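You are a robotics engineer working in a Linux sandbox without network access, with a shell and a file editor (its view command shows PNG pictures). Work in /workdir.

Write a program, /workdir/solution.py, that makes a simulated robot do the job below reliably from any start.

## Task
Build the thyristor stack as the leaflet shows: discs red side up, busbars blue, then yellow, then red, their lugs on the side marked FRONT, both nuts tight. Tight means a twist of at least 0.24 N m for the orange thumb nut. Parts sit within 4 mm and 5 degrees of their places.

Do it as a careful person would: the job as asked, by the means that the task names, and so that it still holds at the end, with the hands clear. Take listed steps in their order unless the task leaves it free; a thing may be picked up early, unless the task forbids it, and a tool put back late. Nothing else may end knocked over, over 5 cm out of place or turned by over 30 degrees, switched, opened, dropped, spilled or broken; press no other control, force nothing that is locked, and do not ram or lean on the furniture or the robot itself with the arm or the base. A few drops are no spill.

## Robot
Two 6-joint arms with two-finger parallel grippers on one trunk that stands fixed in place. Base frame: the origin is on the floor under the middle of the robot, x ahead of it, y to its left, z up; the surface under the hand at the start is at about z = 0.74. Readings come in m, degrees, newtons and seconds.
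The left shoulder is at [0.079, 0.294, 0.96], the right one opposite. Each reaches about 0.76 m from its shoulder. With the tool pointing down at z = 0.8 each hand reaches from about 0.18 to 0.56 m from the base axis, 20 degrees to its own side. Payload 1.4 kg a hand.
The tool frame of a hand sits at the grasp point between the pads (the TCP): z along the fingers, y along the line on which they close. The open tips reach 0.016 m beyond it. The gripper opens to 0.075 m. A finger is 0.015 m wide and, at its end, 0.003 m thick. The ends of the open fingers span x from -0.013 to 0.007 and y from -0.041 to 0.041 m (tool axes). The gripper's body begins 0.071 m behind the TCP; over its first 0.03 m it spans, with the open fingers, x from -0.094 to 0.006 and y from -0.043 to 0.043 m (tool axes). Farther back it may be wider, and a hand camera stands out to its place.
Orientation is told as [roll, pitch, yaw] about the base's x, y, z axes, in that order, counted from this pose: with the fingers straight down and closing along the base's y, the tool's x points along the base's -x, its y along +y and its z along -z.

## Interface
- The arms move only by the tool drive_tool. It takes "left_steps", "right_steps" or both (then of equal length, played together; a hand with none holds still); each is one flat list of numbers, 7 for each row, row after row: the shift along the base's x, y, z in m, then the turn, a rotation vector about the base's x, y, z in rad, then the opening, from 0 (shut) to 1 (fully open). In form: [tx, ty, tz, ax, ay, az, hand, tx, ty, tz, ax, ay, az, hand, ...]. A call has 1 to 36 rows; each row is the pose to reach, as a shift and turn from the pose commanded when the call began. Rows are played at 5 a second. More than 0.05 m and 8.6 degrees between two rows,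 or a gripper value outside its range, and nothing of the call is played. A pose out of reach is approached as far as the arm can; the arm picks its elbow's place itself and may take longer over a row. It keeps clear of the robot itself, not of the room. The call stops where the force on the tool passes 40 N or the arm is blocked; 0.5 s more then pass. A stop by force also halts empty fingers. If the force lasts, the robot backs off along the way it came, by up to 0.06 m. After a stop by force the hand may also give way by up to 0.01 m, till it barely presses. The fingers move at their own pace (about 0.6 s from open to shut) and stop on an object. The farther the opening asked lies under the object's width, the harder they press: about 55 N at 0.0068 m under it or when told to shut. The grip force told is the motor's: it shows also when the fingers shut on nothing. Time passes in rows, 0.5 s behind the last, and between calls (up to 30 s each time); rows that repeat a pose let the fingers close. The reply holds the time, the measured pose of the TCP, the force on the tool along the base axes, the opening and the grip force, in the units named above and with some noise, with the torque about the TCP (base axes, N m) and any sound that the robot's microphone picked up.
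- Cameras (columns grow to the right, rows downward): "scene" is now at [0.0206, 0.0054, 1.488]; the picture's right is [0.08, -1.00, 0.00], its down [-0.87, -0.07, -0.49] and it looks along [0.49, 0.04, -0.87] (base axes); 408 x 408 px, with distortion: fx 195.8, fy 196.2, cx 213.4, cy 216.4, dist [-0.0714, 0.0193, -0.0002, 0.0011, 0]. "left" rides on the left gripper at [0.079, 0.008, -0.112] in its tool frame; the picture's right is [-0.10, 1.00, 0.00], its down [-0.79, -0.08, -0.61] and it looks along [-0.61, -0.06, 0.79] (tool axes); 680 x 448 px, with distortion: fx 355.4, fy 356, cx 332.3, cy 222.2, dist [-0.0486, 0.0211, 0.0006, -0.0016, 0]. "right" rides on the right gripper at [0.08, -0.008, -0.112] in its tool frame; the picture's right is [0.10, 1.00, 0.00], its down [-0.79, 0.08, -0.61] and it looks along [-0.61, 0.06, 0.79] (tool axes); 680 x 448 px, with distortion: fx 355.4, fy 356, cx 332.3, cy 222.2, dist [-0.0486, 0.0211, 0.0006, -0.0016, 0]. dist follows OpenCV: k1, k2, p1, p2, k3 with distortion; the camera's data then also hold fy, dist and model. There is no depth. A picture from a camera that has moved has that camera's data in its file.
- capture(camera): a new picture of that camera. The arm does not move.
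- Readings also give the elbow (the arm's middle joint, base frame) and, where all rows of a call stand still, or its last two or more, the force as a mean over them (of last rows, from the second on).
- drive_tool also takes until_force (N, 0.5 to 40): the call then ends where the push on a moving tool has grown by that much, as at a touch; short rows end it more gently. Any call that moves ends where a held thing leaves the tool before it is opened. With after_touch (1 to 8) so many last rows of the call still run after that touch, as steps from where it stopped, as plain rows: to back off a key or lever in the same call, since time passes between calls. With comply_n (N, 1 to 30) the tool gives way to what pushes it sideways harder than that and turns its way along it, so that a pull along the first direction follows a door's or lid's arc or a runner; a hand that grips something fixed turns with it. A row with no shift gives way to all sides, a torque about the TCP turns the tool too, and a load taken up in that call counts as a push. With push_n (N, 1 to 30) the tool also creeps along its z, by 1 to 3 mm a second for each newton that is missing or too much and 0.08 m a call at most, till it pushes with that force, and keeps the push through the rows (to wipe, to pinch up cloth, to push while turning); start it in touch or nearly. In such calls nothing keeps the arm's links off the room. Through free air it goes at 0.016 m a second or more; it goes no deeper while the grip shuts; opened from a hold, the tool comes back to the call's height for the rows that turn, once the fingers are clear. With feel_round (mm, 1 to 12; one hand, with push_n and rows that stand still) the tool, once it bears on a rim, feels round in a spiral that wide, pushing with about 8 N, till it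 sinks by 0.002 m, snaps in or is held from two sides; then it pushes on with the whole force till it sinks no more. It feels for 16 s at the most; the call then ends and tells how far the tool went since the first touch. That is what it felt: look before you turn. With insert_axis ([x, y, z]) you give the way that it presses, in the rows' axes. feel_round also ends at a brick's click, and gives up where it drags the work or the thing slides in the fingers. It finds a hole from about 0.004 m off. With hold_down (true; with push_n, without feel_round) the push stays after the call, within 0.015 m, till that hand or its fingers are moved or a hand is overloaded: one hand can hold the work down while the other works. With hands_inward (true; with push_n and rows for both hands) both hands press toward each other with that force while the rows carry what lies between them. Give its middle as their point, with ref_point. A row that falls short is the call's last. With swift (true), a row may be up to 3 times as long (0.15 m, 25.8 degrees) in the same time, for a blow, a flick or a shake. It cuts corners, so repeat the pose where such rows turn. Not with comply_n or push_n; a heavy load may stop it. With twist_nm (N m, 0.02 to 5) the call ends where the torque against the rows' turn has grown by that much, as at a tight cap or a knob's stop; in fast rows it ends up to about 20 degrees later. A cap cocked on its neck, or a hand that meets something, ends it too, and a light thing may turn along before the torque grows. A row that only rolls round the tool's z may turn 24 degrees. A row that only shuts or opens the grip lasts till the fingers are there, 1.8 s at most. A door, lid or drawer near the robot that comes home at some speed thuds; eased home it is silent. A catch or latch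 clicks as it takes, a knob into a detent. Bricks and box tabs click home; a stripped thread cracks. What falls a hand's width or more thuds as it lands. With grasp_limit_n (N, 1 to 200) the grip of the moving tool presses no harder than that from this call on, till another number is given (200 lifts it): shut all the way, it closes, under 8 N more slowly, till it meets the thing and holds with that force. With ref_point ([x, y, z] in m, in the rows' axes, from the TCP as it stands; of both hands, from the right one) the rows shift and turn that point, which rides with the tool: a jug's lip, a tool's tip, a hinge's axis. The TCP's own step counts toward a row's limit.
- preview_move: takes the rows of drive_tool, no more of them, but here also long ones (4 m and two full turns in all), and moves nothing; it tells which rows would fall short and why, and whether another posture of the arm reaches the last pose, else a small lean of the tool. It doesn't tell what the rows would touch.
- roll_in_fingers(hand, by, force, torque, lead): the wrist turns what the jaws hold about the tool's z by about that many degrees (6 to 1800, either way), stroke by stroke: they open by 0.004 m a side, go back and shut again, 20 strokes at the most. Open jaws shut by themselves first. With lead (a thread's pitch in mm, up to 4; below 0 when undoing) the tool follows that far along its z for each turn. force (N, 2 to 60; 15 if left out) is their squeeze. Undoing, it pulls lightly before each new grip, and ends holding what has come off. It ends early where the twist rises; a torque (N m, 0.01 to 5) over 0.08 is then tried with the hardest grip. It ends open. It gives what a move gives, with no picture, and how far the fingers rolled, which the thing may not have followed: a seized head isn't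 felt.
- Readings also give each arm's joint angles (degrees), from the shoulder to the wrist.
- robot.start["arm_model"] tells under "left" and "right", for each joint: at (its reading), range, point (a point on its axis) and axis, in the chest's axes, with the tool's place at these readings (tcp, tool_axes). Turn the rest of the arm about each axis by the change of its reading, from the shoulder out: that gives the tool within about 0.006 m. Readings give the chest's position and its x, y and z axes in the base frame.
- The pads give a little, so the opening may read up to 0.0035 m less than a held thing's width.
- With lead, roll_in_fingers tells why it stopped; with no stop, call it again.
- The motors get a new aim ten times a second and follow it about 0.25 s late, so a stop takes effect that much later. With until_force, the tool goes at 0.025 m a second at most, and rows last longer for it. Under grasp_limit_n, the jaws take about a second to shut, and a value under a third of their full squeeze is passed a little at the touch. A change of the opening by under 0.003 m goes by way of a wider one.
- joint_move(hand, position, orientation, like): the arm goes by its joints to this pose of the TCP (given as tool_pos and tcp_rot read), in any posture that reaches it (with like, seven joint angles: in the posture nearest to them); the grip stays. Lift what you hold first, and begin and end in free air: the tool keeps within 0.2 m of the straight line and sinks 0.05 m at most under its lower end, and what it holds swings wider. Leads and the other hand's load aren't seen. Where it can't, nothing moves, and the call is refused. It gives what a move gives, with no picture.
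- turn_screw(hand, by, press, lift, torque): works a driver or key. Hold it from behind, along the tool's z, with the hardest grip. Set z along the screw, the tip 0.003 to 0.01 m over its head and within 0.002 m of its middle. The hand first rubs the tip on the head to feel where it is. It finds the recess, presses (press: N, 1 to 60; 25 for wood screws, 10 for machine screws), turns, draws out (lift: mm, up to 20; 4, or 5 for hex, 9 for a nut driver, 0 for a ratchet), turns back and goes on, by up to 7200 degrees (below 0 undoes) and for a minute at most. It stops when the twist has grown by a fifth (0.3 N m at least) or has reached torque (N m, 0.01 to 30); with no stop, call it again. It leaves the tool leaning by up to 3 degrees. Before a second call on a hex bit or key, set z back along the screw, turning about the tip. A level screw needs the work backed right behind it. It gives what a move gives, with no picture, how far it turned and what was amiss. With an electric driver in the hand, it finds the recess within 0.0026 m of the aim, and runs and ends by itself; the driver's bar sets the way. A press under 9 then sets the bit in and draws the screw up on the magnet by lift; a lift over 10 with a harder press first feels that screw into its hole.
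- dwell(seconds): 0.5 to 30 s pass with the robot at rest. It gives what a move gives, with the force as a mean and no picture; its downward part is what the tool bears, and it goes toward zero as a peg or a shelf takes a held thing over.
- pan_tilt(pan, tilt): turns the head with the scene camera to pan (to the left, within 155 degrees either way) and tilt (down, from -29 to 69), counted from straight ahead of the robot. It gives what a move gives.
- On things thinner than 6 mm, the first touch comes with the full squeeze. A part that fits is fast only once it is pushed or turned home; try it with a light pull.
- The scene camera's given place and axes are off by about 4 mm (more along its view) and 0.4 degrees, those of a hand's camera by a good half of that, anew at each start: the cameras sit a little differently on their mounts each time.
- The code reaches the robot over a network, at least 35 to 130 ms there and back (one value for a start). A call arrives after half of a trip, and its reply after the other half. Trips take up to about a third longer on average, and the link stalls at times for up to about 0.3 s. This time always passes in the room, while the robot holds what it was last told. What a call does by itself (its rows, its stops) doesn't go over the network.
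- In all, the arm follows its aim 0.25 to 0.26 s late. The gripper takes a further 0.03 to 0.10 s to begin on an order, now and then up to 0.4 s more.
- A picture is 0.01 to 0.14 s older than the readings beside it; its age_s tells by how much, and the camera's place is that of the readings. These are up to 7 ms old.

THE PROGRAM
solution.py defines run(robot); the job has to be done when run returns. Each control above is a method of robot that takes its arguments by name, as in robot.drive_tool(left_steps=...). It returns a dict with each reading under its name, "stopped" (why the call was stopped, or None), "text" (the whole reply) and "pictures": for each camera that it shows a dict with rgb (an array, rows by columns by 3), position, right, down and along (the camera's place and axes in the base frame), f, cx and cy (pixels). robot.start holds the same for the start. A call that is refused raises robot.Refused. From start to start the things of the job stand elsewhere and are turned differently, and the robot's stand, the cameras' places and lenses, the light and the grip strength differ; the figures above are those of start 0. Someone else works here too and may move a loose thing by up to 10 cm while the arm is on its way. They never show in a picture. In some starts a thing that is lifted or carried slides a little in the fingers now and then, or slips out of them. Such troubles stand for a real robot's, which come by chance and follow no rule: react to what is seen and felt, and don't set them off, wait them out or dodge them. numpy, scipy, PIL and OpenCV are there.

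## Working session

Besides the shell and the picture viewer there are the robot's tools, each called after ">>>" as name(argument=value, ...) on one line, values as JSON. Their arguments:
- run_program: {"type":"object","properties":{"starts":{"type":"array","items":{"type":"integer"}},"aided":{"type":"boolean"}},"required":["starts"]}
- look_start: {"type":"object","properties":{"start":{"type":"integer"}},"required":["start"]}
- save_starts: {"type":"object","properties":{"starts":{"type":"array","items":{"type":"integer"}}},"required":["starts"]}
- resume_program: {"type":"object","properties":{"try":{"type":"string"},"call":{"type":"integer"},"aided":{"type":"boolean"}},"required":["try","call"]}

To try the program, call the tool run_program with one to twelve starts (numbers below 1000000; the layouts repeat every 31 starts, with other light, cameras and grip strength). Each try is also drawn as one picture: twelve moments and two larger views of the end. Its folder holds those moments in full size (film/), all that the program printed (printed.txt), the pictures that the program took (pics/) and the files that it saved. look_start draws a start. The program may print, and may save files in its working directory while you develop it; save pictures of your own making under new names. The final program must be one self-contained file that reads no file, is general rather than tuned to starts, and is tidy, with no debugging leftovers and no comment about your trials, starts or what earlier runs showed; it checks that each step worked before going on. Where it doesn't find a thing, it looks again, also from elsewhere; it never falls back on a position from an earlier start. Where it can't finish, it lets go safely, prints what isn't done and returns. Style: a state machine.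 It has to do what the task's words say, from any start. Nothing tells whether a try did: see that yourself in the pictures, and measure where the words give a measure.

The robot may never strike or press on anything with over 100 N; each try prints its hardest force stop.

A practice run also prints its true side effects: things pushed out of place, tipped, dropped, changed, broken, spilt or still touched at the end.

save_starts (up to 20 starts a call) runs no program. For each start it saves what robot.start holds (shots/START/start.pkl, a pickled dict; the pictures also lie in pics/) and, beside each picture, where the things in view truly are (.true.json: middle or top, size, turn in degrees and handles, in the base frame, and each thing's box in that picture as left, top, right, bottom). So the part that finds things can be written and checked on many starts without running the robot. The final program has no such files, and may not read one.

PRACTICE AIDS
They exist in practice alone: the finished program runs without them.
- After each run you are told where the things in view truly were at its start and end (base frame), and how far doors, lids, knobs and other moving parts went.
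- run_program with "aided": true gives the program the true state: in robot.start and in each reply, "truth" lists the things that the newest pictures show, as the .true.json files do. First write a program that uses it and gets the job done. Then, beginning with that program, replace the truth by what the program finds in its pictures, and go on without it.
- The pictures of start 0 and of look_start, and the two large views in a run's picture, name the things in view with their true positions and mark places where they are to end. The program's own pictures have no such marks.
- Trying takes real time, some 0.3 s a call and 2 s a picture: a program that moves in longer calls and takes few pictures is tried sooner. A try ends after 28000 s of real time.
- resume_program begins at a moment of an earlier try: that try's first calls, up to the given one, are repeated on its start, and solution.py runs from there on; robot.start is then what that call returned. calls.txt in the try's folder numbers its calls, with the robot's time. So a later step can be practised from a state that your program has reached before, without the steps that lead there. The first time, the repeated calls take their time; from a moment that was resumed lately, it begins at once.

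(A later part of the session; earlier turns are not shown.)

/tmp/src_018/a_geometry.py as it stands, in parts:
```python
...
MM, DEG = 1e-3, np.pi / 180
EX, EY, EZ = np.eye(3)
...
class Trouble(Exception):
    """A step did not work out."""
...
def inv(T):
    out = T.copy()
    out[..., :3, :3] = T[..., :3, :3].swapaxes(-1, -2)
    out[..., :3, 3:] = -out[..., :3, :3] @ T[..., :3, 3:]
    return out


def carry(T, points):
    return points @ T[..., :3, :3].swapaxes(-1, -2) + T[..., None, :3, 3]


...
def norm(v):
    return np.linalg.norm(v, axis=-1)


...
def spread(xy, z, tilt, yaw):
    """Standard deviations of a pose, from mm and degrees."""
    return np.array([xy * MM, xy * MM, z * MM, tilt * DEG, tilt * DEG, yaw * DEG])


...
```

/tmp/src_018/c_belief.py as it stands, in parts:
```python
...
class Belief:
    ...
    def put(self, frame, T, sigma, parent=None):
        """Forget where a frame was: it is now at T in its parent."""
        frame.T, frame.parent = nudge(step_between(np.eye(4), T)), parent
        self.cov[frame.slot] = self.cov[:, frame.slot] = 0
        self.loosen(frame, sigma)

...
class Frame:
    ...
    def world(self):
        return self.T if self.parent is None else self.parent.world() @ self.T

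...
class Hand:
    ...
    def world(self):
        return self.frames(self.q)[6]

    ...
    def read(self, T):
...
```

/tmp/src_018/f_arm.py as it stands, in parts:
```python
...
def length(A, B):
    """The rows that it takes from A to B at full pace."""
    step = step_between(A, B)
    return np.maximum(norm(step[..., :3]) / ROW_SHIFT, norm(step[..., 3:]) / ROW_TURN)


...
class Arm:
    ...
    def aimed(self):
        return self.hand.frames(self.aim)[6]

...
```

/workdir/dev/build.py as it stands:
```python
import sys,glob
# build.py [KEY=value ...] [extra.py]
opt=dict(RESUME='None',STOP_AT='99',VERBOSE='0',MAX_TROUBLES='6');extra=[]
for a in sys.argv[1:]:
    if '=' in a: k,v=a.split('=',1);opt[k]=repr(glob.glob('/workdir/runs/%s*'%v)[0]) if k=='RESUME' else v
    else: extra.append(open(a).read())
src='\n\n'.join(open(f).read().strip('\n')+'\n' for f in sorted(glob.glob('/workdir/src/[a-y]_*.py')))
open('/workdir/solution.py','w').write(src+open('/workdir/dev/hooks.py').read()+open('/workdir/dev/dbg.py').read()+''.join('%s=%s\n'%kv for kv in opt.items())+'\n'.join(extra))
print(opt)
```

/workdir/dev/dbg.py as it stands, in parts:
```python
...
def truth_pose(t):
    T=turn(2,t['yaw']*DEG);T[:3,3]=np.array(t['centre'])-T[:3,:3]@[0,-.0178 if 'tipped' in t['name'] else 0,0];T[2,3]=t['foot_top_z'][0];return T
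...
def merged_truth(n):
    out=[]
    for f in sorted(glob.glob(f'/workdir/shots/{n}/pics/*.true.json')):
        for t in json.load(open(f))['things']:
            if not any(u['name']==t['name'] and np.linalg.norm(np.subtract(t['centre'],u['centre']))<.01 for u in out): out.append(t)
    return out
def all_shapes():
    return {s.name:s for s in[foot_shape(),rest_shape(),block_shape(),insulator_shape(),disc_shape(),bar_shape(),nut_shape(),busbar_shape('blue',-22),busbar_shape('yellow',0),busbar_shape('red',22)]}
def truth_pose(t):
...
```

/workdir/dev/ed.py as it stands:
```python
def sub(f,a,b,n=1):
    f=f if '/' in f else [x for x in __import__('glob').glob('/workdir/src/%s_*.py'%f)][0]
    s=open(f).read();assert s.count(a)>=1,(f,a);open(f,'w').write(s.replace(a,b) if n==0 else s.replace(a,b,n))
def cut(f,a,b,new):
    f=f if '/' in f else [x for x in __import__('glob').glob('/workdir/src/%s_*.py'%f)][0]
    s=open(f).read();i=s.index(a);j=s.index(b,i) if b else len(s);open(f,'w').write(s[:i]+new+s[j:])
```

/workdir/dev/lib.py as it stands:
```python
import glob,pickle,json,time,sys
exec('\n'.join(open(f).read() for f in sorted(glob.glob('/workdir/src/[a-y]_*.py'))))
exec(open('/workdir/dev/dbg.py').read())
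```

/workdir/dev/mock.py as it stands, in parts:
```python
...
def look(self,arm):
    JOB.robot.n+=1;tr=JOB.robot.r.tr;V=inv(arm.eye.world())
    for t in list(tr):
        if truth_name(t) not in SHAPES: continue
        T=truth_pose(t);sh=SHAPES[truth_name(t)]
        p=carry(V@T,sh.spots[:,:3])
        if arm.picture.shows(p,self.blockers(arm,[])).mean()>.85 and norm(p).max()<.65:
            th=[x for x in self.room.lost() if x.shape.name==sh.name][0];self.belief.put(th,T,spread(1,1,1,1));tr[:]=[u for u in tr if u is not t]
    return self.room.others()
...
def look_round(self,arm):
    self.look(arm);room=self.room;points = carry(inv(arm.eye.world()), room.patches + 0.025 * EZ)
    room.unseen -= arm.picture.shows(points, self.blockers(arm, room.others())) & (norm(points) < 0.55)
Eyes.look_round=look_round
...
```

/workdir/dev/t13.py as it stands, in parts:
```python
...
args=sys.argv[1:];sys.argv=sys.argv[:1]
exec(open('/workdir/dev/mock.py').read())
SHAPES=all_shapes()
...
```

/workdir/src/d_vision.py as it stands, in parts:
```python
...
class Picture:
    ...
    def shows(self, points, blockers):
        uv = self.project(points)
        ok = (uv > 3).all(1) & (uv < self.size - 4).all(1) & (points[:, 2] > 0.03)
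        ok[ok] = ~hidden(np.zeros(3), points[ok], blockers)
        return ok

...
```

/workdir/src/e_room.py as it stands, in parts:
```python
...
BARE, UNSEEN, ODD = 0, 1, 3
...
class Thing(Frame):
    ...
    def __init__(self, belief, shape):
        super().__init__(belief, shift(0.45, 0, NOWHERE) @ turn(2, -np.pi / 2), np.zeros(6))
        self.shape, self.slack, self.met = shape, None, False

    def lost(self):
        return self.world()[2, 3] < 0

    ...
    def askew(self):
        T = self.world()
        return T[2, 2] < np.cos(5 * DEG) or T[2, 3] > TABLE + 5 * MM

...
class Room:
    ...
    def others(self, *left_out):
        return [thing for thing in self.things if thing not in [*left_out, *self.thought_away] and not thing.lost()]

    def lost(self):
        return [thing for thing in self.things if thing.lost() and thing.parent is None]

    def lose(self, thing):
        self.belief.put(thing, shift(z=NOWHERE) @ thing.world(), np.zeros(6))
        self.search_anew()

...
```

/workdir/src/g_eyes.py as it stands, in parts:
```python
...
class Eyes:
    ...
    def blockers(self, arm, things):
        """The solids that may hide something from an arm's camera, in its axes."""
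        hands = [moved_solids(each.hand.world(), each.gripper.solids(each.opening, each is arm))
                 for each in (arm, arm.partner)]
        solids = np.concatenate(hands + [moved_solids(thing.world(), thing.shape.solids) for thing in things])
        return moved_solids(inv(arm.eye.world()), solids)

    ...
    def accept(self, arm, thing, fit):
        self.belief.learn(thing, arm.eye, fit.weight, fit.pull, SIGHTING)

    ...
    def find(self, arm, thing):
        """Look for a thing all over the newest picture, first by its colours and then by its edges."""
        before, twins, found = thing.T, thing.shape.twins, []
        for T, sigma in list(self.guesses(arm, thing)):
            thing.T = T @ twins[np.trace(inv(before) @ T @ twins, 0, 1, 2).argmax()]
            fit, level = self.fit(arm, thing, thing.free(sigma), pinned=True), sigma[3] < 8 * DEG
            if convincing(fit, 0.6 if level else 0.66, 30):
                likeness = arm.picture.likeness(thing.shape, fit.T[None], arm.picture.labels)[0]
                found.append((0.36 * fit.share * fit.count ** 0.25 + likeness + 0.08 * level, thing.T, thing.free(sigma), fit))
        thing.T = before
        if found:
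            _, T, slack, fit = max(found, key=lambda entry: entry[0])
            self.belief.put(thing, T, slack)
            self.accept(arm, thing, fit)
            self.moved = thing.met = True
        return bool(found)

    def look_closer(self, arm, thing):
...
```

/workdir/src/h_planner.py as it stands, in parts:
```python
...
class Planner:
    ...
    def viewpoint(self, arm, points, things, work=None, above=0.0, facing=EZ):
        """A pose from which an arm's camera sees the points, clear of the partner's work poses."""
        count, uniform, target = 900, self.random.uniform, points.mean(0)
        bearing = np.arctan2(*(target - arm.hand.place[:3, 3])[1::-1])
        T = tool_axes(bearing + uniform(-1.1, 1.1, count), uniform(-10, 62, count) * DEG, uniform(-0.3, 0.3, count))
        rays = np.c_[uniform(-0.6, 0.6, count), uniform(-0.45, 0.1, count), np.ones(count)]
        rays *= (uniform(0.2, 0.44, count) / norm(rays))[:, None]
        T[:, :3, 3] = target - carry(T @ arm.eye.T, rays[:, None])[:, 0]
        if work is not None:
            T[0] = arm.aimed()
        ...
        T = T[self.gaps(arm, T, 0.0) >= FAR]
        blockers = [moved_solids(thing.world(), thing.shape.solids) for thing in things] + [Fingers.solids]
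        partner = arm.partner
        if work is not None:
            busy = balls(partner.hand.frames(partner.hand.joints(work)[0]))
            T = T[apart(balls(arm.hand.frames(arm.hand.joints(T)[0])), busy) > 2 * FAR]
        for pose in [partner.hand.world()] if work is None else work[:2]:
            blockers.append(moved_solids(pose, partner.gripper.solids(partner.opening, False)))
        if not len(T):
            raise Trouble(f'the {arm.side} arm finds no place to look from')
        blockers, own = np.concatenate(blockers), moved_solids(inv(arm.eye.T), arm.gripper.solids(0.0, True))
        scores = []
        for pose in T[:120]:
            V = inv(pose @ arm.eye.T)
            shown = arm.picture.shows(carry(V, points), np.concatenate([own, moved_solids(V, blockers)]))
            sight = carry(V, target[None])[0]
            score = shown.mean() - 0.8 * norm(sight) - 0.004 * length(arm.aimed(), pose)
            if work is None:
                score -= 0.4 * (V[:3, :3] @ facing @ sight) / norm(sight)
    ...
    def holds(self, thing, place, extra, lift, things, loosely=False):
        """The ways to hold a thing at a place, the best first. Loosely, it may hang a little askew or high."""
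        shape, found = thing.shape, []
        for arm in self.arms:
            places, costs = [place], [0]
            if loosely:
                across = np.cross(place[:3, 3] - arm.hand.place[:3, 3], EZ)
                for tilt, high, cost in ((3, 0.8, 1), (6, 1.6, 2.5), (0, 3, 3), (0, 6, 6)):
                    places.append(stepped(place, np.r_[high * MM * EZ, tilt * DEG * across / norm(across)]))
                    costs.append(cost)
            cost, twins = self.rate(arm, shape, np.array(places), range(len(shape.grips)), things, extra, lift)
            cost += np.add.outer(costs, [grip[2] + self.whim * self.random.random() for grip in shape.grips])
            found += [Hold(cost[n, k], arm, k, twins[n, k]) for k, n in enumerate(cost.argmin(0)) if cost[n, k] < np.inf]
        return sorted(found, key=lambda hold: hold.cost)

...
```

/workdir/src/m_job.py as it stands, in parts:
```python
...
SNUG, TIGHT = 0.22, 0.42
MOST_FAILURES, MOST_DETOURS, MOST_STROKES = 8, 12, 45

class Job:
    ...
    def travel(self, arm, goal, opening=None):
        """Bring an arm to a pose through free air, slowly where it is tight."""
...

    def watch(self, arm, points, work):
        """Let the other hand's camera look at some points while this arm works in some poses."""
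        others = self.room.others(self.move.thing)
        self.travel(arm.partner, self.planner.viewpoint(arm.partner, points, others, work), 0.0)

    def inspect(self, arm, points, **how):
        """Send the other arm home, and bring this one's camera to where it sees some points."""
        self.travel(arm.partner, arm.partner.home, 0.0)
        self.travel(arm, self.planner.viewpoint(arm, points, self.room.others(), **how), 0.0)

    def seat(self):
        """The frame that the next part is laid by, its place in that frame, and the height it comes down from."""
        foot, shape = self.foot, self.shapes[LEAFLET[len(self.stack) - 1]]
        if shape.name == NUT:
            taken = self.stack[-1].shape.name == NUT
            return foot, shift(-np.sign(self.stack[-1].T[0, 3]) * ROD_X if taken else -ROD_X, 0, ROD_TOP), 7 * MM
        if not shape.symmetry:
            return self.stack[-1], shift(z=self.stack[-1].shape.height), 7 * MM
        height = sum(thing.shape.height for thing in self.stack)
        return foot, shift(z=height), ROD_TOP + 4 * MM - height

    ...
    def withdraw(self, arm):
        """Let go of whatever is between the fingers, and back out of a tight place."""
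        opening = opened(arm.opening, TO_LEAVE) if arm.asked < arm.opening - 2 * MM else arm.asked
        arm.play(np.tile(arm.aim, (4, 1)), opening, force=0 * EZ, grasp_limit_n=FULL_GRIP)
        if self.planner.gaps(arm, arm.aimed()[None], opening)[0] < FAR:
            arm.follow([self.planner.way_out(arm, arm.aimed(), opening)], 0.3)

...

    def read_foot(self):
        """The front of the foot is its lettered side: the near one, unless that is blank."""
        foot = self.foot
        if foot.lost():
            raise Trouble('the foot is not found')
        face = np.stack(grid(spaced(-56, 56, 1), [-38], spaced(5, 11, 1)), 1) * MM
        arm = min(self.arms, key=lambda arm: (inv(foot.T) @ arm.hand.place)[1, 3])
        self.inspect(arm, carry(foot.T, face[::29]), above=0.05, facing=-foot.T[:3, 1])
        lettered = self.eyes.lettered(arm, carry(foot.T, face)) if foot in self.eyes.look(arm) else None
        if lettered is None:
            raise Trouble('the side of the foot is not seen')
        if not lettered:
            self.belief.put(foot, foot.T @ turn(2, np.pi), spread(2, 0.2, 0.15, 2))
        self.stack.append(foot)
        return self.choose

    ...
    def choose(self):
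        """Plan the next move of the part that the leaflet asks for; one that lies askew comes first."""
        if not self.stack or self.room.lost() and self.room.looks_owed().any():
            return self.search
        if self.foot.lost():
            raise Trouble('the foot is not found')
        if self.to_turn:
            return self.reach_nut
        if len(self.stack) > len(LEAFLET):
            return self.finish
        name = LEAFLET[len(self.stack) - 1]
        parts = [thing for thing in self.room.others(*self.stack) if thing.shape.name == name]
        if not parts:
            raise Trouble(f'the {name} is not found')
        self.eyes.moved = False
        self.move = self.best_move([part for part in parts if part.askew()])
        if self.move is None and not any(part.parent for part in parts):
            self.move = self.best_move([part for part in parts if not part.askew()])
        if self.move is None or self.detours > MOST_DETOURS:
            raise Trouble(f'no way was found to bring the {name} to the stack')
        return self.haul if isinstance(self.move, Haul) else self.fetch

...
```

```bash
cd /workdir; cat > /tmp/e.py <<'EOF'
exec(open('/workdir/dev/ed.py').read())
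sub('e',"self.shape, self.slack, self.met = shape, None, False","self.shape, self.slack, self.met, self.in_doubt = shape, None, False, False")
sub('g',"""            _, T, slack, fit = max(found, key=lambda entry: entry[0])
            self.belief.put(thing, T, slack)
            self.accept(arm, thing, fit)
""","""            _, T, slack, fit = max(found, key=lambda entry: entry[0])
            astray = thing.met and thing.lost()
            self.belief.put(thing, T, slack)
            self.accept(arm, thing, fit)
            thing.in_doubt = astray and thing.askew()
""")
sub('h',"""        if not len(T):
            raise Trouble(f'the {arm.side} arm finds no place to look from')
        blockers, own""","""        if not len(T):
            return None
        blockers, own""")
sub('h','''"""A pose from which an arm's camera sees the points, clear of the partner's work poses."""''',
 '''"""A pose from which an arm's camera sees the points, clear of the partner's work poses; None if there is none."""''')
cut('m',"    def watch(self","    def seat(self",'''    def watch(self, arm, points, work):
        """Let the other hand's camera look at some points while this arm works in some poses."""
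        pose = self.planner.viewpoint(arm.partner, points, self.room.others(self.move.thing), work)
        self.travel(arm.partner, arm.partner.home if pose is None else pose, 0.0)

    def inspect(self, arm, points, **how):
        """Send the other arm home, and bring this one's camera to where it sees some points, if it can get there."""
        self.travel(arm.partner, arm.partner.home, 0.0)
        pose = self.planner.viewpoint(arm, points, self.room.others(), **how)
        if pose is not None:
            self.travel(arm, pose, 0.0)

''')
sub('m',"""    def read_foot(self):""",'''    def examine(self):
        """A thing that was found lying askew must look right to both hands' cameras."""
        thing = next(thing for thing in self.room.others() if thing.in_doubt)
        thing.in_doubt, sightings = False, 0
        for arm in sorted(self.arms, key=lambda arm: length(arm.aimed(), arm.home)):
            if not thing.lost():
                self.inspect(arm, carry(thing.world(), thing.shape.spots[:, :3] + thing.shape.spots[:, 3:6] * MM),
                             facing=EZ + 0.4 * arm.sign * EY)
                sightings += thing in self.eyes.look(arm)
        self.detours += thing.in_doubt
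        if sightings < 1 + (self.failures < 3):
            self.room.lose(thing)
            raise Trouble(f'the {thing.shape.name} is not seen clearly')
        return self.choose

    def read_foot(self):''')
sub('m',"""        if self.to_turn:
            return self.reach_nut
""","""        if any(thing.in_doubt for thing in self.room.others()) and self.detours < MOST_DETOURS:
            return self.examine
        if self.to_turn:
            return self.reach_nut
""")
sub('m',"""        for arm in self.arms:
            self.withdraw(arm)
        for arm in sorted""","""        for arm in self.arms:
            self.withdraw(arm)
        for thing in self.room.things:
            thing.slack = None
        for arm in sorted""")
sub('m',"MOST_FAILURES, MOST_DETOURS, MOST_STROKES = 8, 12, 45","MOST_FAILURES, MOST_DETOURS, MOST_STROKES = 12, 16, 45")
# mock
sub('/workdir/dev/mock.py',"self.belief.put(th,T,spread(1,1,1,1));tr[:]","self.belief.put(th,T,spread(1,1,1,1));th.met=True;tr[:]")
sub('/workdir/dev/mock.py',"    room.unseen -= arm.picture.shows(points, self.blockers(arm, room.others())) & (norm(points) < 0.55)","    room.worth[arm.picture.shows(points, self.blockers(arm, room.others())) & (norm(points) < 0.45)]=BARE")
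EOF
python3 /tmp/e.py; python3 dev/build.py; cd /tmp/mk; (timeout 560 python3 /workdir/dev/mock.py 0 2 4 6 8 10 12 14 16 18 20 22 24 26 28 30 > a.txt 2>&1 &) ; timeout 560 python3 /workdir/dev/mock.py 1 3 5 7 9 11 13 15 17 19 21 23 25 27 29 > b.txt 2>&1; sleep 10; cat a.txt b.txt
```

```text
{'RESUME': 'None', 'STOP_AT': '99', 'VERBOSE': '0', 'MAX_TROUBLES': '6'}
start 0
The stack is built, and both nuts are tight.
  calls 602 rows 3098 stack 13 search 7 haul 2 set_aside 4 29s
start 2
The stack is built, and both nuts are tight.
  calls 601 rows 3112 stack 13 search 6 haul 2 set_aside 4 30s
start 4
The stack is built, and both nuts are tight.
  calls 629 rows 3263 stack 13 search 5 haul 2 set_aside 6 30s
start 6
The stack is built, and both nuts are tight.
  calls 559 rows 2959 stack 13 search 5 haul 1 set_aside 2 34s
start 8
The stack is built, and both nuts are tight.
  calls 557 rows 2973 stack 13 search 5 haul 2 set_aside 1 23s
start 10
The stack is built, and both nuts are tight.
  calls 573 rows 3065 stack 13 search 5 haul 1 set_aside 3 29s
start 12
The stack is built, and both nuts are tight.
  calls 602 rows 3156 stack 13 search 5 haul 2 set_aside 4 28s
start 14
   route fails: held cooling block ends [[-113.34  -81.47   60.66]
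 [ 217.15  437.93   49.16]] gaps [20. 20.] q [[ 38.07  54.68  63.3    0.41   4.4   -3.98]
 [-23.5   67.62  39.72  13.77  18.49 -17.52]] apart [253.23 604.1 ] partner [ -89.8  -441.94  280.  ]
  TROUBLE the right arm finds no free way
Trouble: the right arm finds no free way.
The stack is built, and both nuts are tight.
  calls 546 rows 2885 stack 13 search 5 haul 1 set_aside 2 39s
start 16
The stack is built, and both nuts are tight.
  calls 602 rows 3143 stack 13 search 5 haul 2 set_aside 4 28s
start 18
The stack is built, and both nuts are tight.
  calls 614 rows 3245 stack 13 search 8 haul 1 set_aside 5 39s
start 20
The stack is built, and both nuts are tight.
  calls 541 rows 2838 stack 13 search 5 haul 1 set_aside 1 24s
start 22
The stack is built, and both nuts are tight.
  calls 643 rows 3325 stack 13 search 5 haul 2 set_aside 7 35s
start 24
The stack is built, and both nuts are tight.
  calls 645 rows 3351 stack 13 search 6 haul 2 set_aside 7 39s
start 26
The stack is built, and both nuts are tight.
  calls 602 rows 3137 stack 13 search 5 haul 2 set_aside 4 28s
start 28
The stack is built, and both nuts are tight.
  calls 591 rows 3148 stack 13 search 6 haul 2 set_aside 3 33s
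start 30
start 1
The stack is built, and both nuts are tight.
  calls 657 rows 3360 stack 13 search 8 haul 1 set_aside 8 52s
start 3
The stack is built, and both nuts are tight.
  calls 628 rows 3205 stack 13 search 5 haul 2 set_aside 6 40s
start 5
The stack is built, and both nuts are tight.
  calls 575 rows 3051 stack 13 search 6 haul 2 set_aside 2 24s
start 7
The stack is built, and both nuts are tight.
  calls 558 rows 2989 stack 13 search 5 haul 1 set_aside 2 23s
start 9
The stack is built, and both nuts are tight.
  calls 617 rows 3226 stack 13 search 5 haul 1 set_aside 6 31s
start 11
The stack is built, and both nuts are tight.
  calls 603 rows 3186 stack 13 search 6 haul 2 set_aside 4 28s
start 13
The stack is built, and both nuts are tight.
  calls 569 rows 2957 stack 13 search 5 haul 2 set_aside 2 27s
start 15
   route fails: held red busbar ends [[ 197.72  112.76   76.09]
 [  64.61 -137.15   49.  ]] gaps [20. 20.] q [[  7.37  40.    73.44  53.34 -12.99 102.43]
 [ 49.36  55.07  53.87  57.3    0.   -87.52]] apart [461.49 196.82] partner [ -68.59 -470.23  280.  ]
  TROUBLE the right arm finds no free way
Trouble: the right arm finds no free way.
The stack is built, and both nuts are tight.
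  calls 627 rows 3252 stack 13 search 5 haul 3 set_aside 6 45s
start 17
The stack is built, and both nuts are tight.
  calls 615 rows 3260 stack 13 search 5 haul 2 set_aside 5 36s
start 19
The stack is built, and both nuts are tight.
  calls 583 rows 3010 stack 13 search 9 haul 1 set_aside 3 28s
start 21
The stack is built, and both nuts are tight.
  calls 624 rows 3262 stack 13 search 9 haul 2 set_aside 5 39s
start 23
The stack is built, and both nuts are tight.
  calls 573 rows 3019 stack 13 search 5 haul 2 set_aside 2 24s
start 25
The stack is built, and both nuts are tight.
  calls 544 rows 2885 stack 13 search 6 haul 1 set_aside 1 28s
start 27
The stack is built, and both nuts are tight.
  calls 565 rows 2994 stack 13 search 5 haul 1 set_aside 2 26s
start 29
  TROUBLE the thumb nut is not found
Trouble: the thumb nut is not found.
  TROUBLE the thumb nut is not found
Trouble: the thumb nut is not found.
  TROUBLE the thumb nut is not found
Trouble: the thumb nut is not found.
  TROUBLE the thumb nut is not found
  calls 569 rows 3029 stack 12 search 54 haul 2 set_aside 3 39s
```

```bash
cd /tmp/mk; cat a.txt | tail -3; python3 - <<'EOF'
exec(open('/workdir/dev/lib.py').read())
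print([t['name'] for t in merged_truth(29)])
EOF
(timeout 500 python3 /workdir/dev/det.py 0 2 4 6 8 10 12 14 16 18 20 22 24 26 28 30 > a.txt 2>&1 &) ; timeout 500 python3 /workdir/dev/det.py 1 3 5 7 9 11 13 15 17 19 21 23 25 27 29 > b.txt 2>&1; sleep 8; grep -v "^[0-9]" a.txt b.txt | cut -c1-200
```

```text
start 30
The stack is built, and both nuts are tight.
  calls 545 rows 2868 stack 13 search 5 haul 1 set_aside 1 39s
['brown insulator', 'blue-tipped busbar', 'cooling block', 'disc thyristor', 'yellow-tipped busbar', 'cooling block', 'disc thyristor', 'red-tipped busbar', 'cooling block', 'brown insulator', 'clamp bar', 'orange thumb nut', 'orange thumb nut', 'busbar rest', 'stack foot', 'leaflet']
a.txt:    abs [-1.  2.] lost ['insul', 'clamp'] off ['blue  5mm/1'] 2.7s 1.2s mat [-271. -251.  276. -253.] yaw -0.2 walls 2 leaflet [  7. 299.]/8
a.txt:    abs [-1.  8.] lost ['cooli', 'cooli', 'cooli', 'insul', 'clamp'] off ['disc 6mm/0', 'blue  6mm/1', 'yello 5mm/1'] 0.9s 2.7s mat [-270. -253.  280. -252.] yaw 0.1 walls 2 leaflet [  5. 292.]/
a.txt:    abs [0. 0.] lost ['foot', 'insul', 'clamp', 'thumb'] off ['disc 6mm/0', 'cooli 6mm/0', 'thumb 7mm/0', 'blue  8mm/0', 'yello 7mm/0', 'red b 7mm/0', 'busba 7mm/0'] 2.9s 0.7s 
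a.txt:    abs [ 7. -5.] lost ['cooli', 'cooli'] off ['insul 5mm/0', 'red b 6mm/0'] 3.0s 1.5s mat [-259. -252.  276. -252.] yaw 0.1 walls 2 leaflet [-19. 310.]/6
a.txt:    abs [ 6. -6.] lost ['cooli', 'cooli', 'cooli', 'insul', 'clamp'] off [] 2.6s 1.3s mat [-272. -250.  276. -250.] yaw 0.1 walls 2 leaflet [ -0. 342.]/5
a.txt:    abs [15. -1.] lost ['cooli', 'cooli', 'cooli', 'clamp'] off ['red b 7mm/1'] 2.9s 1.7s mat [-267. -248.  273. -252.] yaw -0.4 walls 2 leaflet [-27. 277.]/-3
a.txt:    abs [0. 0.] lost ['foot', 'cooli', 'cooli', 'cooli', 'insul', 'insul', 'clamp', 'thumb', 'thumb', 'blue '] off ['disc 24mm/0', 'disc 22mm/0', 'yello 19mm/1', 'red b 18mm/1', 'busba 18mm/1'] 
a.txt:    abs [10.  4.] lost ['red b'] off [] 2.8s 1.1s mat [-273. -249.  275. -250.] yaw -0.1 walls 2 leaflet [-39. 280.]/-0
a.txt:    abs [23.  6.] lost ['cooli', 'cooli', 'insul', 'clamp'] off [] 2.5s 1.4s mat [-288. -249.  273. -251.] yaw -0.2 walls 2 leaflet [ 13. 337.]/17
a.txt:    abs [15. -5.] lost ['cooli', 'cooli'] off ['red b 7mm/1'] 2.5s 1.4s mat [-271. -251.  275. -250.] yaw 0.1 walls 2 leaflet [-18. 306.]/-9
a.txt:    abs [0. 0.] lost ['foot'] off ['disc 11mm/0', 'disc 10mm/0', 'cooli 13mm/1', 'cooli 13mm/0', 'cooli 13mm/0', 'insul 11mm/0', 'insul 9mm/0', 'clamp 13mm/0', 'thumb 12mm/0', 'thumb 14mm/0', 'b
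a.txt:    abs [11. -1.] lost ['cooli', 'cooli', 'cooli', 'insul', 'clamp'] off ['blue  6mm/1'] 2.4s 1.7s mat [-275. -252.  275. -253.] yaw -0.1 walls 2 leaflet [  3. 287.]/15
a.txt:    abs [0. 0.] lost ['foot', 'insul', 'clamp', 'thumb', 'thumb', 'busba'] off ['disc 9mm/0', 'disc 9mm/0', 'cooli 12mm/1', 'cooli 11mm/0', 'cooli 11mm/1', 'insul 8mm/0', 'blue  11mm/0', 'yello 
a.txt:    abs [ 8. -6.] lost ['cooli'] off ['cooli 8mm/0'] 2.4s 1.4s mat [-276. -251.  276. -251.] yaw -0.0 walls 2 leaflet [-33. 313.]/1
a.txt:    abs [ 5. -4.] lost ['cooli', 'cooli', 'thumb'] off ['blue  12mm/0'] 2.4s 1.8s mat [-273. -251.  275. -251.] yaw -0.0 walls 2 leaflet [ 24. 303.]/5
a.txt:    abs [0. 0.] lost ['foot', 'cooli'] off ['disc 23mm/0', 'disc 23mm/0', 'cooli 24mm/0', 'cooli 23mm/0', 'insul 21mm/0', 'insul 23mm/0', 'clamp 22mm/0', 'thumb 22mm/0', 'thumb 21mm/0', 'blue  2
b.txt:    abs [ 3. -7.] lost ['clamp'] off [] 2.7s 1.0s mat [-284. -249.  275. -252.] yaw -0.3 walls 2 no leaflet
b.txt:    abs [  3. -11.] lost [] off [] 2.5s 1.8s mat [-282. -251.  276. -250.] yaw 0.1 walls 2 leaflet [  6. 323.]/1
b.txt:    abs [0. 0.] lost ['foot', 'disc', 'cooli', 'cooli', 'cooli', 'clamp', 'thumb', 'thumb'] off ['disc 12mm/0', 'insul 10mm/0', 'insul 10mm/0', 'blue  10mm/1', 'yello 9mm/1', 'red b 10mm/1', 'bu
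b.txt:    abs [ 7. -7.] lost ['cooli', 'cooli', 'thumb'] off ['blue  8mm/0'] 2.4s 2.5s mat [-268. -251.  275. -251.] yaw -0.0 walls 2 no leaflet
b.txt:    abs [ 1. -8.] lost ['cooli', 'cooli', 'insul'] off [] 2.6s 1.7s mat [-279. -251.  276. -252.] yaw -0.0 walls 2 leaflet [  7. 300.]/-8
b.txt:    abs [1. 1.] lost ['cooli', 'cooli', 'insul', 'red b'] off [] 1.0s 2.5s mat [-272. -252.  278. -252.] yaw -0.0 walls 2 no leaflet
b.txt:    abs [0. 0.] lost ['foot', 'cooli', 'cooli'] off ['disc 5mm/0', 'cooli 6mm/0', 'insul 8mm/0', 'insul 7mm/0', 'clamp 7mm/1', 'thumb 8mm/0', 'thumb 7mm/0', 'blue  8mm/0', 'yello 9mm/0', 'red b 
b.txt:    abs [  5. -10.] lost ['cooli', 'insul'] off ['red b 8mm/0'] 2.5s 1.7s mat [-273. -251.  275. -250.] yaw 0.0 walls 2 leaflet [-37. 318.]/3
b.txt:    abs [ 3. -6.] lost ['cooli', 'cooli', 'insul', 'clamp'] off [] 2.4s 1.9s mat [-282. -250.  275. -252.] yaw -0.2 walls 2 leaflet [ 16. 241.]/13
b.txt:    abs [0. 0.] lost ['foot', 'disc', 'thumb', 'blue '] off ['disc 15mm/0', 'cooli 10mm/2', 'cooli 8mm/1', 'cooli 13mm/2', 'insul 12mm/0', 'insul 13mm/0', 'thumb 9mm/0', 'yello 15mm/2', 'red b 1
b.txt:    abs [0. 0.] lost ['foot', 'cooli', 'cooli', 'clamp'] off ['disc 17mm/0', 'disc 18mm/0', 'cooli 18mm/0', 'insul 18mm/0', 'insul 17mm/0', 'thumb 17mm/0', 'thumb 17mm/0', 'blue  19mm/0', 'yello
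b.txt:    abs [0. 0.] lost ['foot', 'cooli', 'cooli', 'insul', 'clamp', 'thumb', 'thumb', 'busba'] off ['disc 5mm/0', 'cooli 6mm/0', 'insul 6mm/0', 'blue  17mm/0', 'yello 13mm/1', 'red b 13mm/1'] 2.3s
b.txt:    abs [8. 2.] lost ['cooli', 'cooli', 'cooli', 'insul', 'clamp'] off ['blue  8mm/0'] 1.8s 1.7s mat [-275. -253.  278. -253.] yaw -0.0 walls 2 leaflet [-15. 316.]/1
b.txt:    abs [0. 0.] lost ['foot', 'clamp'] off ['disc 19mm/0', 'disc 22mm/0', 'cooli 25mm/2', 'cooli 24mm/2', 'cooli 26mm/2', 'insul 21mm/0', 'insul 18mm/0', 'thumb 16mm/0', 'thumb 19mm/0', 'blue  2
b.txt:    abs [10. -7.] lost ['cooli', 'cooli'] off ['blue  5mm/1', 'red b 12mm/4'] 2.3s 1.7s mat [-271. -251.  276. -251.] yaw 0.0 walls 2 leaflet [ -1. 266.]/-2
```

```bash
cd /tmp/mk; python3 - <<'EOF'
exec(open('/workdir/dev/lib.py').read())
SHAPES=all_shapes()
for n in range(31):
    tr=merged_truth(n);F=truth_pose(([t for t in tr if t['name']=='stack foot']+[dict(name='',centre=[.544,-.021,.83],yaw=-135,tilt=0,foot_top_z=[.74,.9])])[0])
    sh=np.array([[.06,.3,.96],[.06,-.3,.96]])
    print(n,*['%s d%.0f'%(((inv(F)@truth_pose(t))[:2,3]*1e3).round(),norm(sh[:,:2]-t['centre'][:2]).min()*1e3) for t in tr if 'nut' in t['name']])
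EOF
timeout 200 python3 /workdir/dev/mock.py 29 | cut -c1-170 | head -150 | grep -v "BRING\|LOWER\|CHECK\|CHOOSE"
```

```text
0 [-64. 124.] d661 [ 58. 116.] d548
1 [-48. 102.] d637 [23. 85.] d566
2 [-13. 124.] d614 [48. 91.] d545
3 [-48. 148.] d657 [-12.  80.] d596
4 [-39. 125.] d638 [ 54. 109.] d548
5 [-42.  91.] d627 [69. 98.] d530
6 [-74. 110.] d555 [32. 81.] d453
7 [-74.  96.] d590 [52. 84.] d478
8 [ -8. 125.] d591 [ 86. 104.] d502
9 [-50. 135.] d608 [ 11. 125.] d550
10 [-78. 109.] d622 [76. 98.] d480
11 [-28. 141.] d635 [ 46. 127.] d563
12 [-25.  99.] d615 [40. 99.] d556
13 [-127.   81.] d694 [ 13. 127.] d592
14 [-33. 110.] d582 [66. 80.] d480
15 [-10.  95.] d599 [ 56. 121.] d552
16 [-55. 116.] d649 [41. 99.] d555
17 [-45. 105.] d636 [31. 99.] d564
18 [-71.  91.] d563 [ 55. 127.] d472
19 [-132.   64.] d608 [60. 87.] d445
20 [-59. 136.] d599 [ 47. 104.] d493
21 [-44. 116.] d639 [ 63. 108.] d540
22 [-62.  95.] d694 [-1. 93.] d638
23 [-43.  94.] d630 [ 21. 117.] d581
24 [-47.  97.] d635 [ 14. 136.] d596
25 [-52. 139.] d636 [54. 88.] d519
26 [-97.  80.] d675 [30. 99.] d565
27 [-37.  89.] d531 [86. 94.] d428
28 [-50.  87.] d588 [78. 97.] d477
29 [-27.  76.] d562 [ 38. 103.] d515
30 [-49.  81.] d539 [ 38. 105.] d473
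start 29
  SURVEY 1s 
  SEARCH 2s 
  SEARCH 2s 
  SEARCH 2s 
  SEARCH 2s 
  SEARCH 2s 
  SEARCH 2s 
  READ_FOOT 2s 
  FETCH 4s insulator right cost 7.5 lean -20 at [ 0. -0.  7.] w42 from [ 69. -91.]/3 to STACK tilt 0 z 15
  FETCH 4s blue busbar left cost 2.7 lean 48 at [-22. -48.   9.] w18 from [ 193. -100.]/-40 to STACK tilt 0 z 33
  FETCH 6s cooling block right cost 7.3 lean 52 at [48.  0. 10.] w56 from [-175. -181.]/-14 to STACK tilt 0 z 36
  FETCH 8s disc left cost 5.4 lean 69 at [0. 0. 8.] w50 from [ -49. -180.]/82 to STACK tilt 0 z 58
  FETCH 8s yellow busbar left cost 1.7 lean 44 at [  0. -48.   9.] w18 from [191.  11.]/-1 to STACK tilt 0 z 79
  FETCH 10s cooling block left cost 7.2 lean 20 at [0. 0. 9.] w56 from [-161.  -88.]/6 to [ -70. -183.]/-40
  SET_ASIDE 10s 
  FETCH 10s cooling block right cost 4.4 lean 56 at [34. -0. 10.] w56 from [ -70. -183.]/-40 to STACK tilt 0 z 82
  FETCH 11s disc right cost 3.6 lean 10 at [-0.  0.  6.] w50 from [  59. -175.]/-22 to STACK tilt 3 z 104
  FETCH 12s red busbar right cost 2.5 lean 20 at [ 22. -48.  12.] w4 from [193. 110.]/-1 to STACK tilt 0 z 123
  HAUL 14s cooling block left cost 16.3 from [-211.   -5.]/-174 to [-131.  -70.]/-43 joints [-22.7   58.37  62.3   -1.65  -0.51   3.18]
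  FETCH 14s cooling block right cost 3.9 lean 44 at [ 0. -0. 10.] w56 from [-131.  -70.]/137 to STACK tilt 0 z 127
  FETCH 15s insulator right cost 2.7 lean 28 at [0. 0. 7.] w42 from [ -57. -112.]/171 to STACK tilt 0 z 149
  HAUL 17s clamp bar left cost 17.8 from [-166.   84.]/20 to [-137.   -5.]/-74 joints [-21.94  81.41  20.34  13.81   0.75  -4.53]
  FETCH 18s clamp bar left cost 9.2 lean 35 at [-0.  0.  7.] w30 from [-137.   -5.]/106 to [  14. -126.]/178
  SET_ASIDE 18s 
  FETCH 18s clamp bar right cost 3.0 lean 28 at [0. 0. 6.] w30 from [  14. -126.]/178 to STACK tilt 0 z 166
  FETCH 19s thumb nut right cost 6.1 lean 44 at [ 0.  0. 11.] w31 from [ 38. 103.]/-27 to STACK tilt 0 z 188
  THREAD 19s 
  REACH_NUT 20s 
  RUN_DOWN 20s 
  RUN_DOWN 20s 
  RUN_DOWN 20s 
  RUN_DOWN 20s 
  RUN_DOWN 20s 
  RUN_DOWN 20s 
  LEAVE_NUT 20s 
  FETCH 22s thumb nut right cost 5.1 lean 54 at [-3. -2. 11.] w31 from [-27.  76.]/-9 to [  54. -160.]/-24
  SET_ASIDE 22s 
  SEARCH 23s 
  SEARCH 23s 
  SEARCH 23s 
  SEARCH 24s 
  SEARCH 24s 
  SEARCH 24s 
  SEARCH 24s 
  SEARCH 24s 
  SEARCH 25s 
  SEARCH 25s 
  SEARCH 25s 
  TROUBLE the thumb nut is not found
Trouble: the thumb nut is not found.
  RECOVER 25s 
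  SEARCH 25s 
  SEARCH 25s 
  SEARCH 25s 
  SEARCH 25s 
  SEARCH 25s 
  SEARCH 26s 
  SEARCH 26s 
  SEARCH 26s 
  SEARCH 26s 
  SEARCH 26s 
  SEARCH 27s 
  SEARCH 27s 
  TROUBLE the thumb nut is not found
Trouble: the thumb nut is not found.
  RECOVER 27s 
  SEARCH 27s 
  SEARCH 27s 
  SEARCH 27s 
  SEARCH 27s 
  SEARCH 28s 
  SEARCH 28s 
  SEARCH 28s 
  SEARCH 28s 
  SEARCH 28s 
  SEARCH 28s 
  SEARCH 29s 
  SEARCH 29s 
  SEARCH 29s 
  TROUBLE the thumb nut is not found
Trouble: the thumb nut is not found.
  RECOVER 29s 
  SEARCH 29s 
  SEARCH 29s 
  SEARCH 29s 
  SEARCH 30s 
  SEARCH 30s 
  SEARCH 30s 
  SEARCH 30s 
  SEARCH 30s 
```

```bash
cd /workdir; python3 dev/build.py MAX_TROUBLES=12; rm -rf /tmp/src_019; cp -r src /tmp/src_019
```

```text
{'RESUME': 'None', 'STOP_AT': '99', 'VERBOSE': '0', 'MAX_TROUBLES': '12'}
```

>>> run_program(starts=[3,8], aided=true)

```text
start 3: the program ran to its end; ended at 1389 s after 847 calls; force stops 0; side effects: none; picture: runs/019_start3/film.png
truly, at the start (base frame, m): brown insulator middle [0.501, 0.06, 0.749], turned -112.0 degrees; blue-tipped busbar middle [0.312, -0.014, 0.762], turned -135.0 degrees; cooling block middle [0.537, 0.246, 0.752], turned -138.0 degrees; disc thyristor middle [0.444, 0.14, 0.75], turned -136.0 degrees; yellow-tipped busbar middle [0.383, -0.085, 0.762], turned -135.0 degrees; cooling block middle [0.628, 0.194, 0.752], turned 38.0 degrees; disc thyristor middle [0.416, 0.04, 0.75], turned -141.0 degrees; red-tipped busbar middle [0.477, -0.159, 0.759], turned 166.0 degrees; cooling block middle [0.691, 0.129, 0.752], turned -123.0 degrees; brown insulator middle [0.549, 0.119, 0.749], turned -80.0 degrees; clamp bar middle [0.724, 0.031, 0.745], turned -150.0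 degrees; orange thumb nut middle [0.683, -0.092, 0.75], turned 4.0 degrees; orange thumb nut middle [0.609, -0.069, 0.75], turned -115.0 degrees; busbar rest middle [0.396, -0.097, 0.745], turned -135.0 degrees; stack foot middle [0.544, -0.021, 0.834], turned -135.0 degrees
truly, at the end (base frame, m): blue-tipped busbar middle [0.533, -0.01, 0.785], turned -135.0 degrees; cooling block middle [0.546, -0.021, 0.788], turned -136.0 degrees; yellow-tipped busbar middle [0.533, -0.009, 0.829], turned -135.0 degrees; cooling block middle [0.546, -0.022, 0.833], turned 45.0 degrees; red-tipped busbar middle [0.533, -0.008, 0.874], turned -135.0 degrees; cooling block middle [0.546, -0.022, 0.877], turned 45.0 degrees; brown insulator middle [0.546, -0.022, 0.896], turned -69.0 degrees; clamp bar middle [0.545, -0.021, 0.91], turned -134.0 degrees; orange thumb nut middle [0.574, 0.008, 0.925], turned 42.0 degrees; orange thumb nut middle [0.515, -0.051, 0.925], turned 109.0 degrees; busbar rest middle [0.396, -0.098, 0.745], turned -135.0 degrees
truly, parts that move: printer power switch slides from 0 (shut) to 10 (open) mm: 0 at the start, 0 to 0 on the way, 0 at the end
#117 TROUBLE the cooling block slipped out
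Trouble: the cooling block slipped out.
#353 TROUBLE the cooling block slipped out
Trouble: the cooling block slipped out.
#845 FINISH 2465s 
The stack is built, and both nuts are tight.

start 8: the program ran to its end; ended at 1148 s after 656 calls; force stops 0; side effects: none; picture: runs/019_start8/film.png
truly, at the start (base frame, m): brown insulator middle [0.533, 0.011, 0.749], turned 128.0 degrees; blue-tipped busbar middle [0.327, -0.132, 0.762], turned -135.0 degrees; cooling block middle [0.548, 0.195, 0.752], turned 51.0 degrees; disc thyristor middle [0.498, 0.098, 0.75], turned -131.0 degrees; yellow-tipped busbar middle [0.398, -0.203, 0.762], turned -135.0 degrees; cooling block middle [0.597, 0.084, 0.752], turned 40.0 degrees; disc thyristor middle [0.379, -0.009, 0.75], turned -126.0 degrees; red-tipped busbar middle [0.486, -0.282, 0.759], turned 149.0 degrees; cooling block middle [0.665, 0.016, 0.752], turned -142.0 degrees; brown insulator middle [0.463, -0.031, 0.749], turned -135.0 degrees; clamp bar middle [0.742, -0.031, 0.745], turned -145.0 degrees; orange thumb nut middle [0.638, -0.175, 0.75], turned -164.0 degrees; orange thumb nut middle [0.557, -0.226, 0.75], turned 175.0 degrees; busbar rest middle [0.41, -0.215, 0.745], turned -135.0 degrees; stack foot middle [0.544, -0.092, 0.834], turned -135.0 degrees
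truly, at the end (base frame, m): brown insulator middle [0.546, -0.092, 0.896], turned -156.0 degrees; blue-tipped busbar middle [0.532, -0.081, 0.785], turned -135.0 degrees; cooling block middle [0.546, -0.092, 0.788], turned 45.0 degrees; disc thyristor middle [0.546, -0.093, 0.807], turned -152.0 degrees; yellow-tipped busbar middle [0.532, -0.081, 0.829], turned -135.0 degrees; cooling block middle [0.545, -0.092, 0.832], turned 45.0 degrees; disc thyristor middle [0.546, -0.091, 0.852], turned -136.0 degrees; red-tipped busbar middle [0.533, -0.079, 0.874], turned -135.0 degrees; cooling block middle [0.546, -0.092, 0.877], turned -135.0 degrees; brown insulator middle [0.545, -0.092, 0.764], turned -159.0 degrees; clamp bar middle [0.545, -0.093, 0.91], turned -135.0 degrees; orange thumb nut middle [0.574, -0.062, 0.925], turned -109.0 degrees; orange thumb nut middle [0.515, -0.122, 0.924], turned -5.0 degrees; busbar rest middle [0.41, -0.216, 0.745], turned -135.0 degrees
#42 TROUBLE the insulator does not go down
Trouble: the insulator does not go down.
#654 FINISH 2158s 
The stack is built, and both nuts are tight.
```

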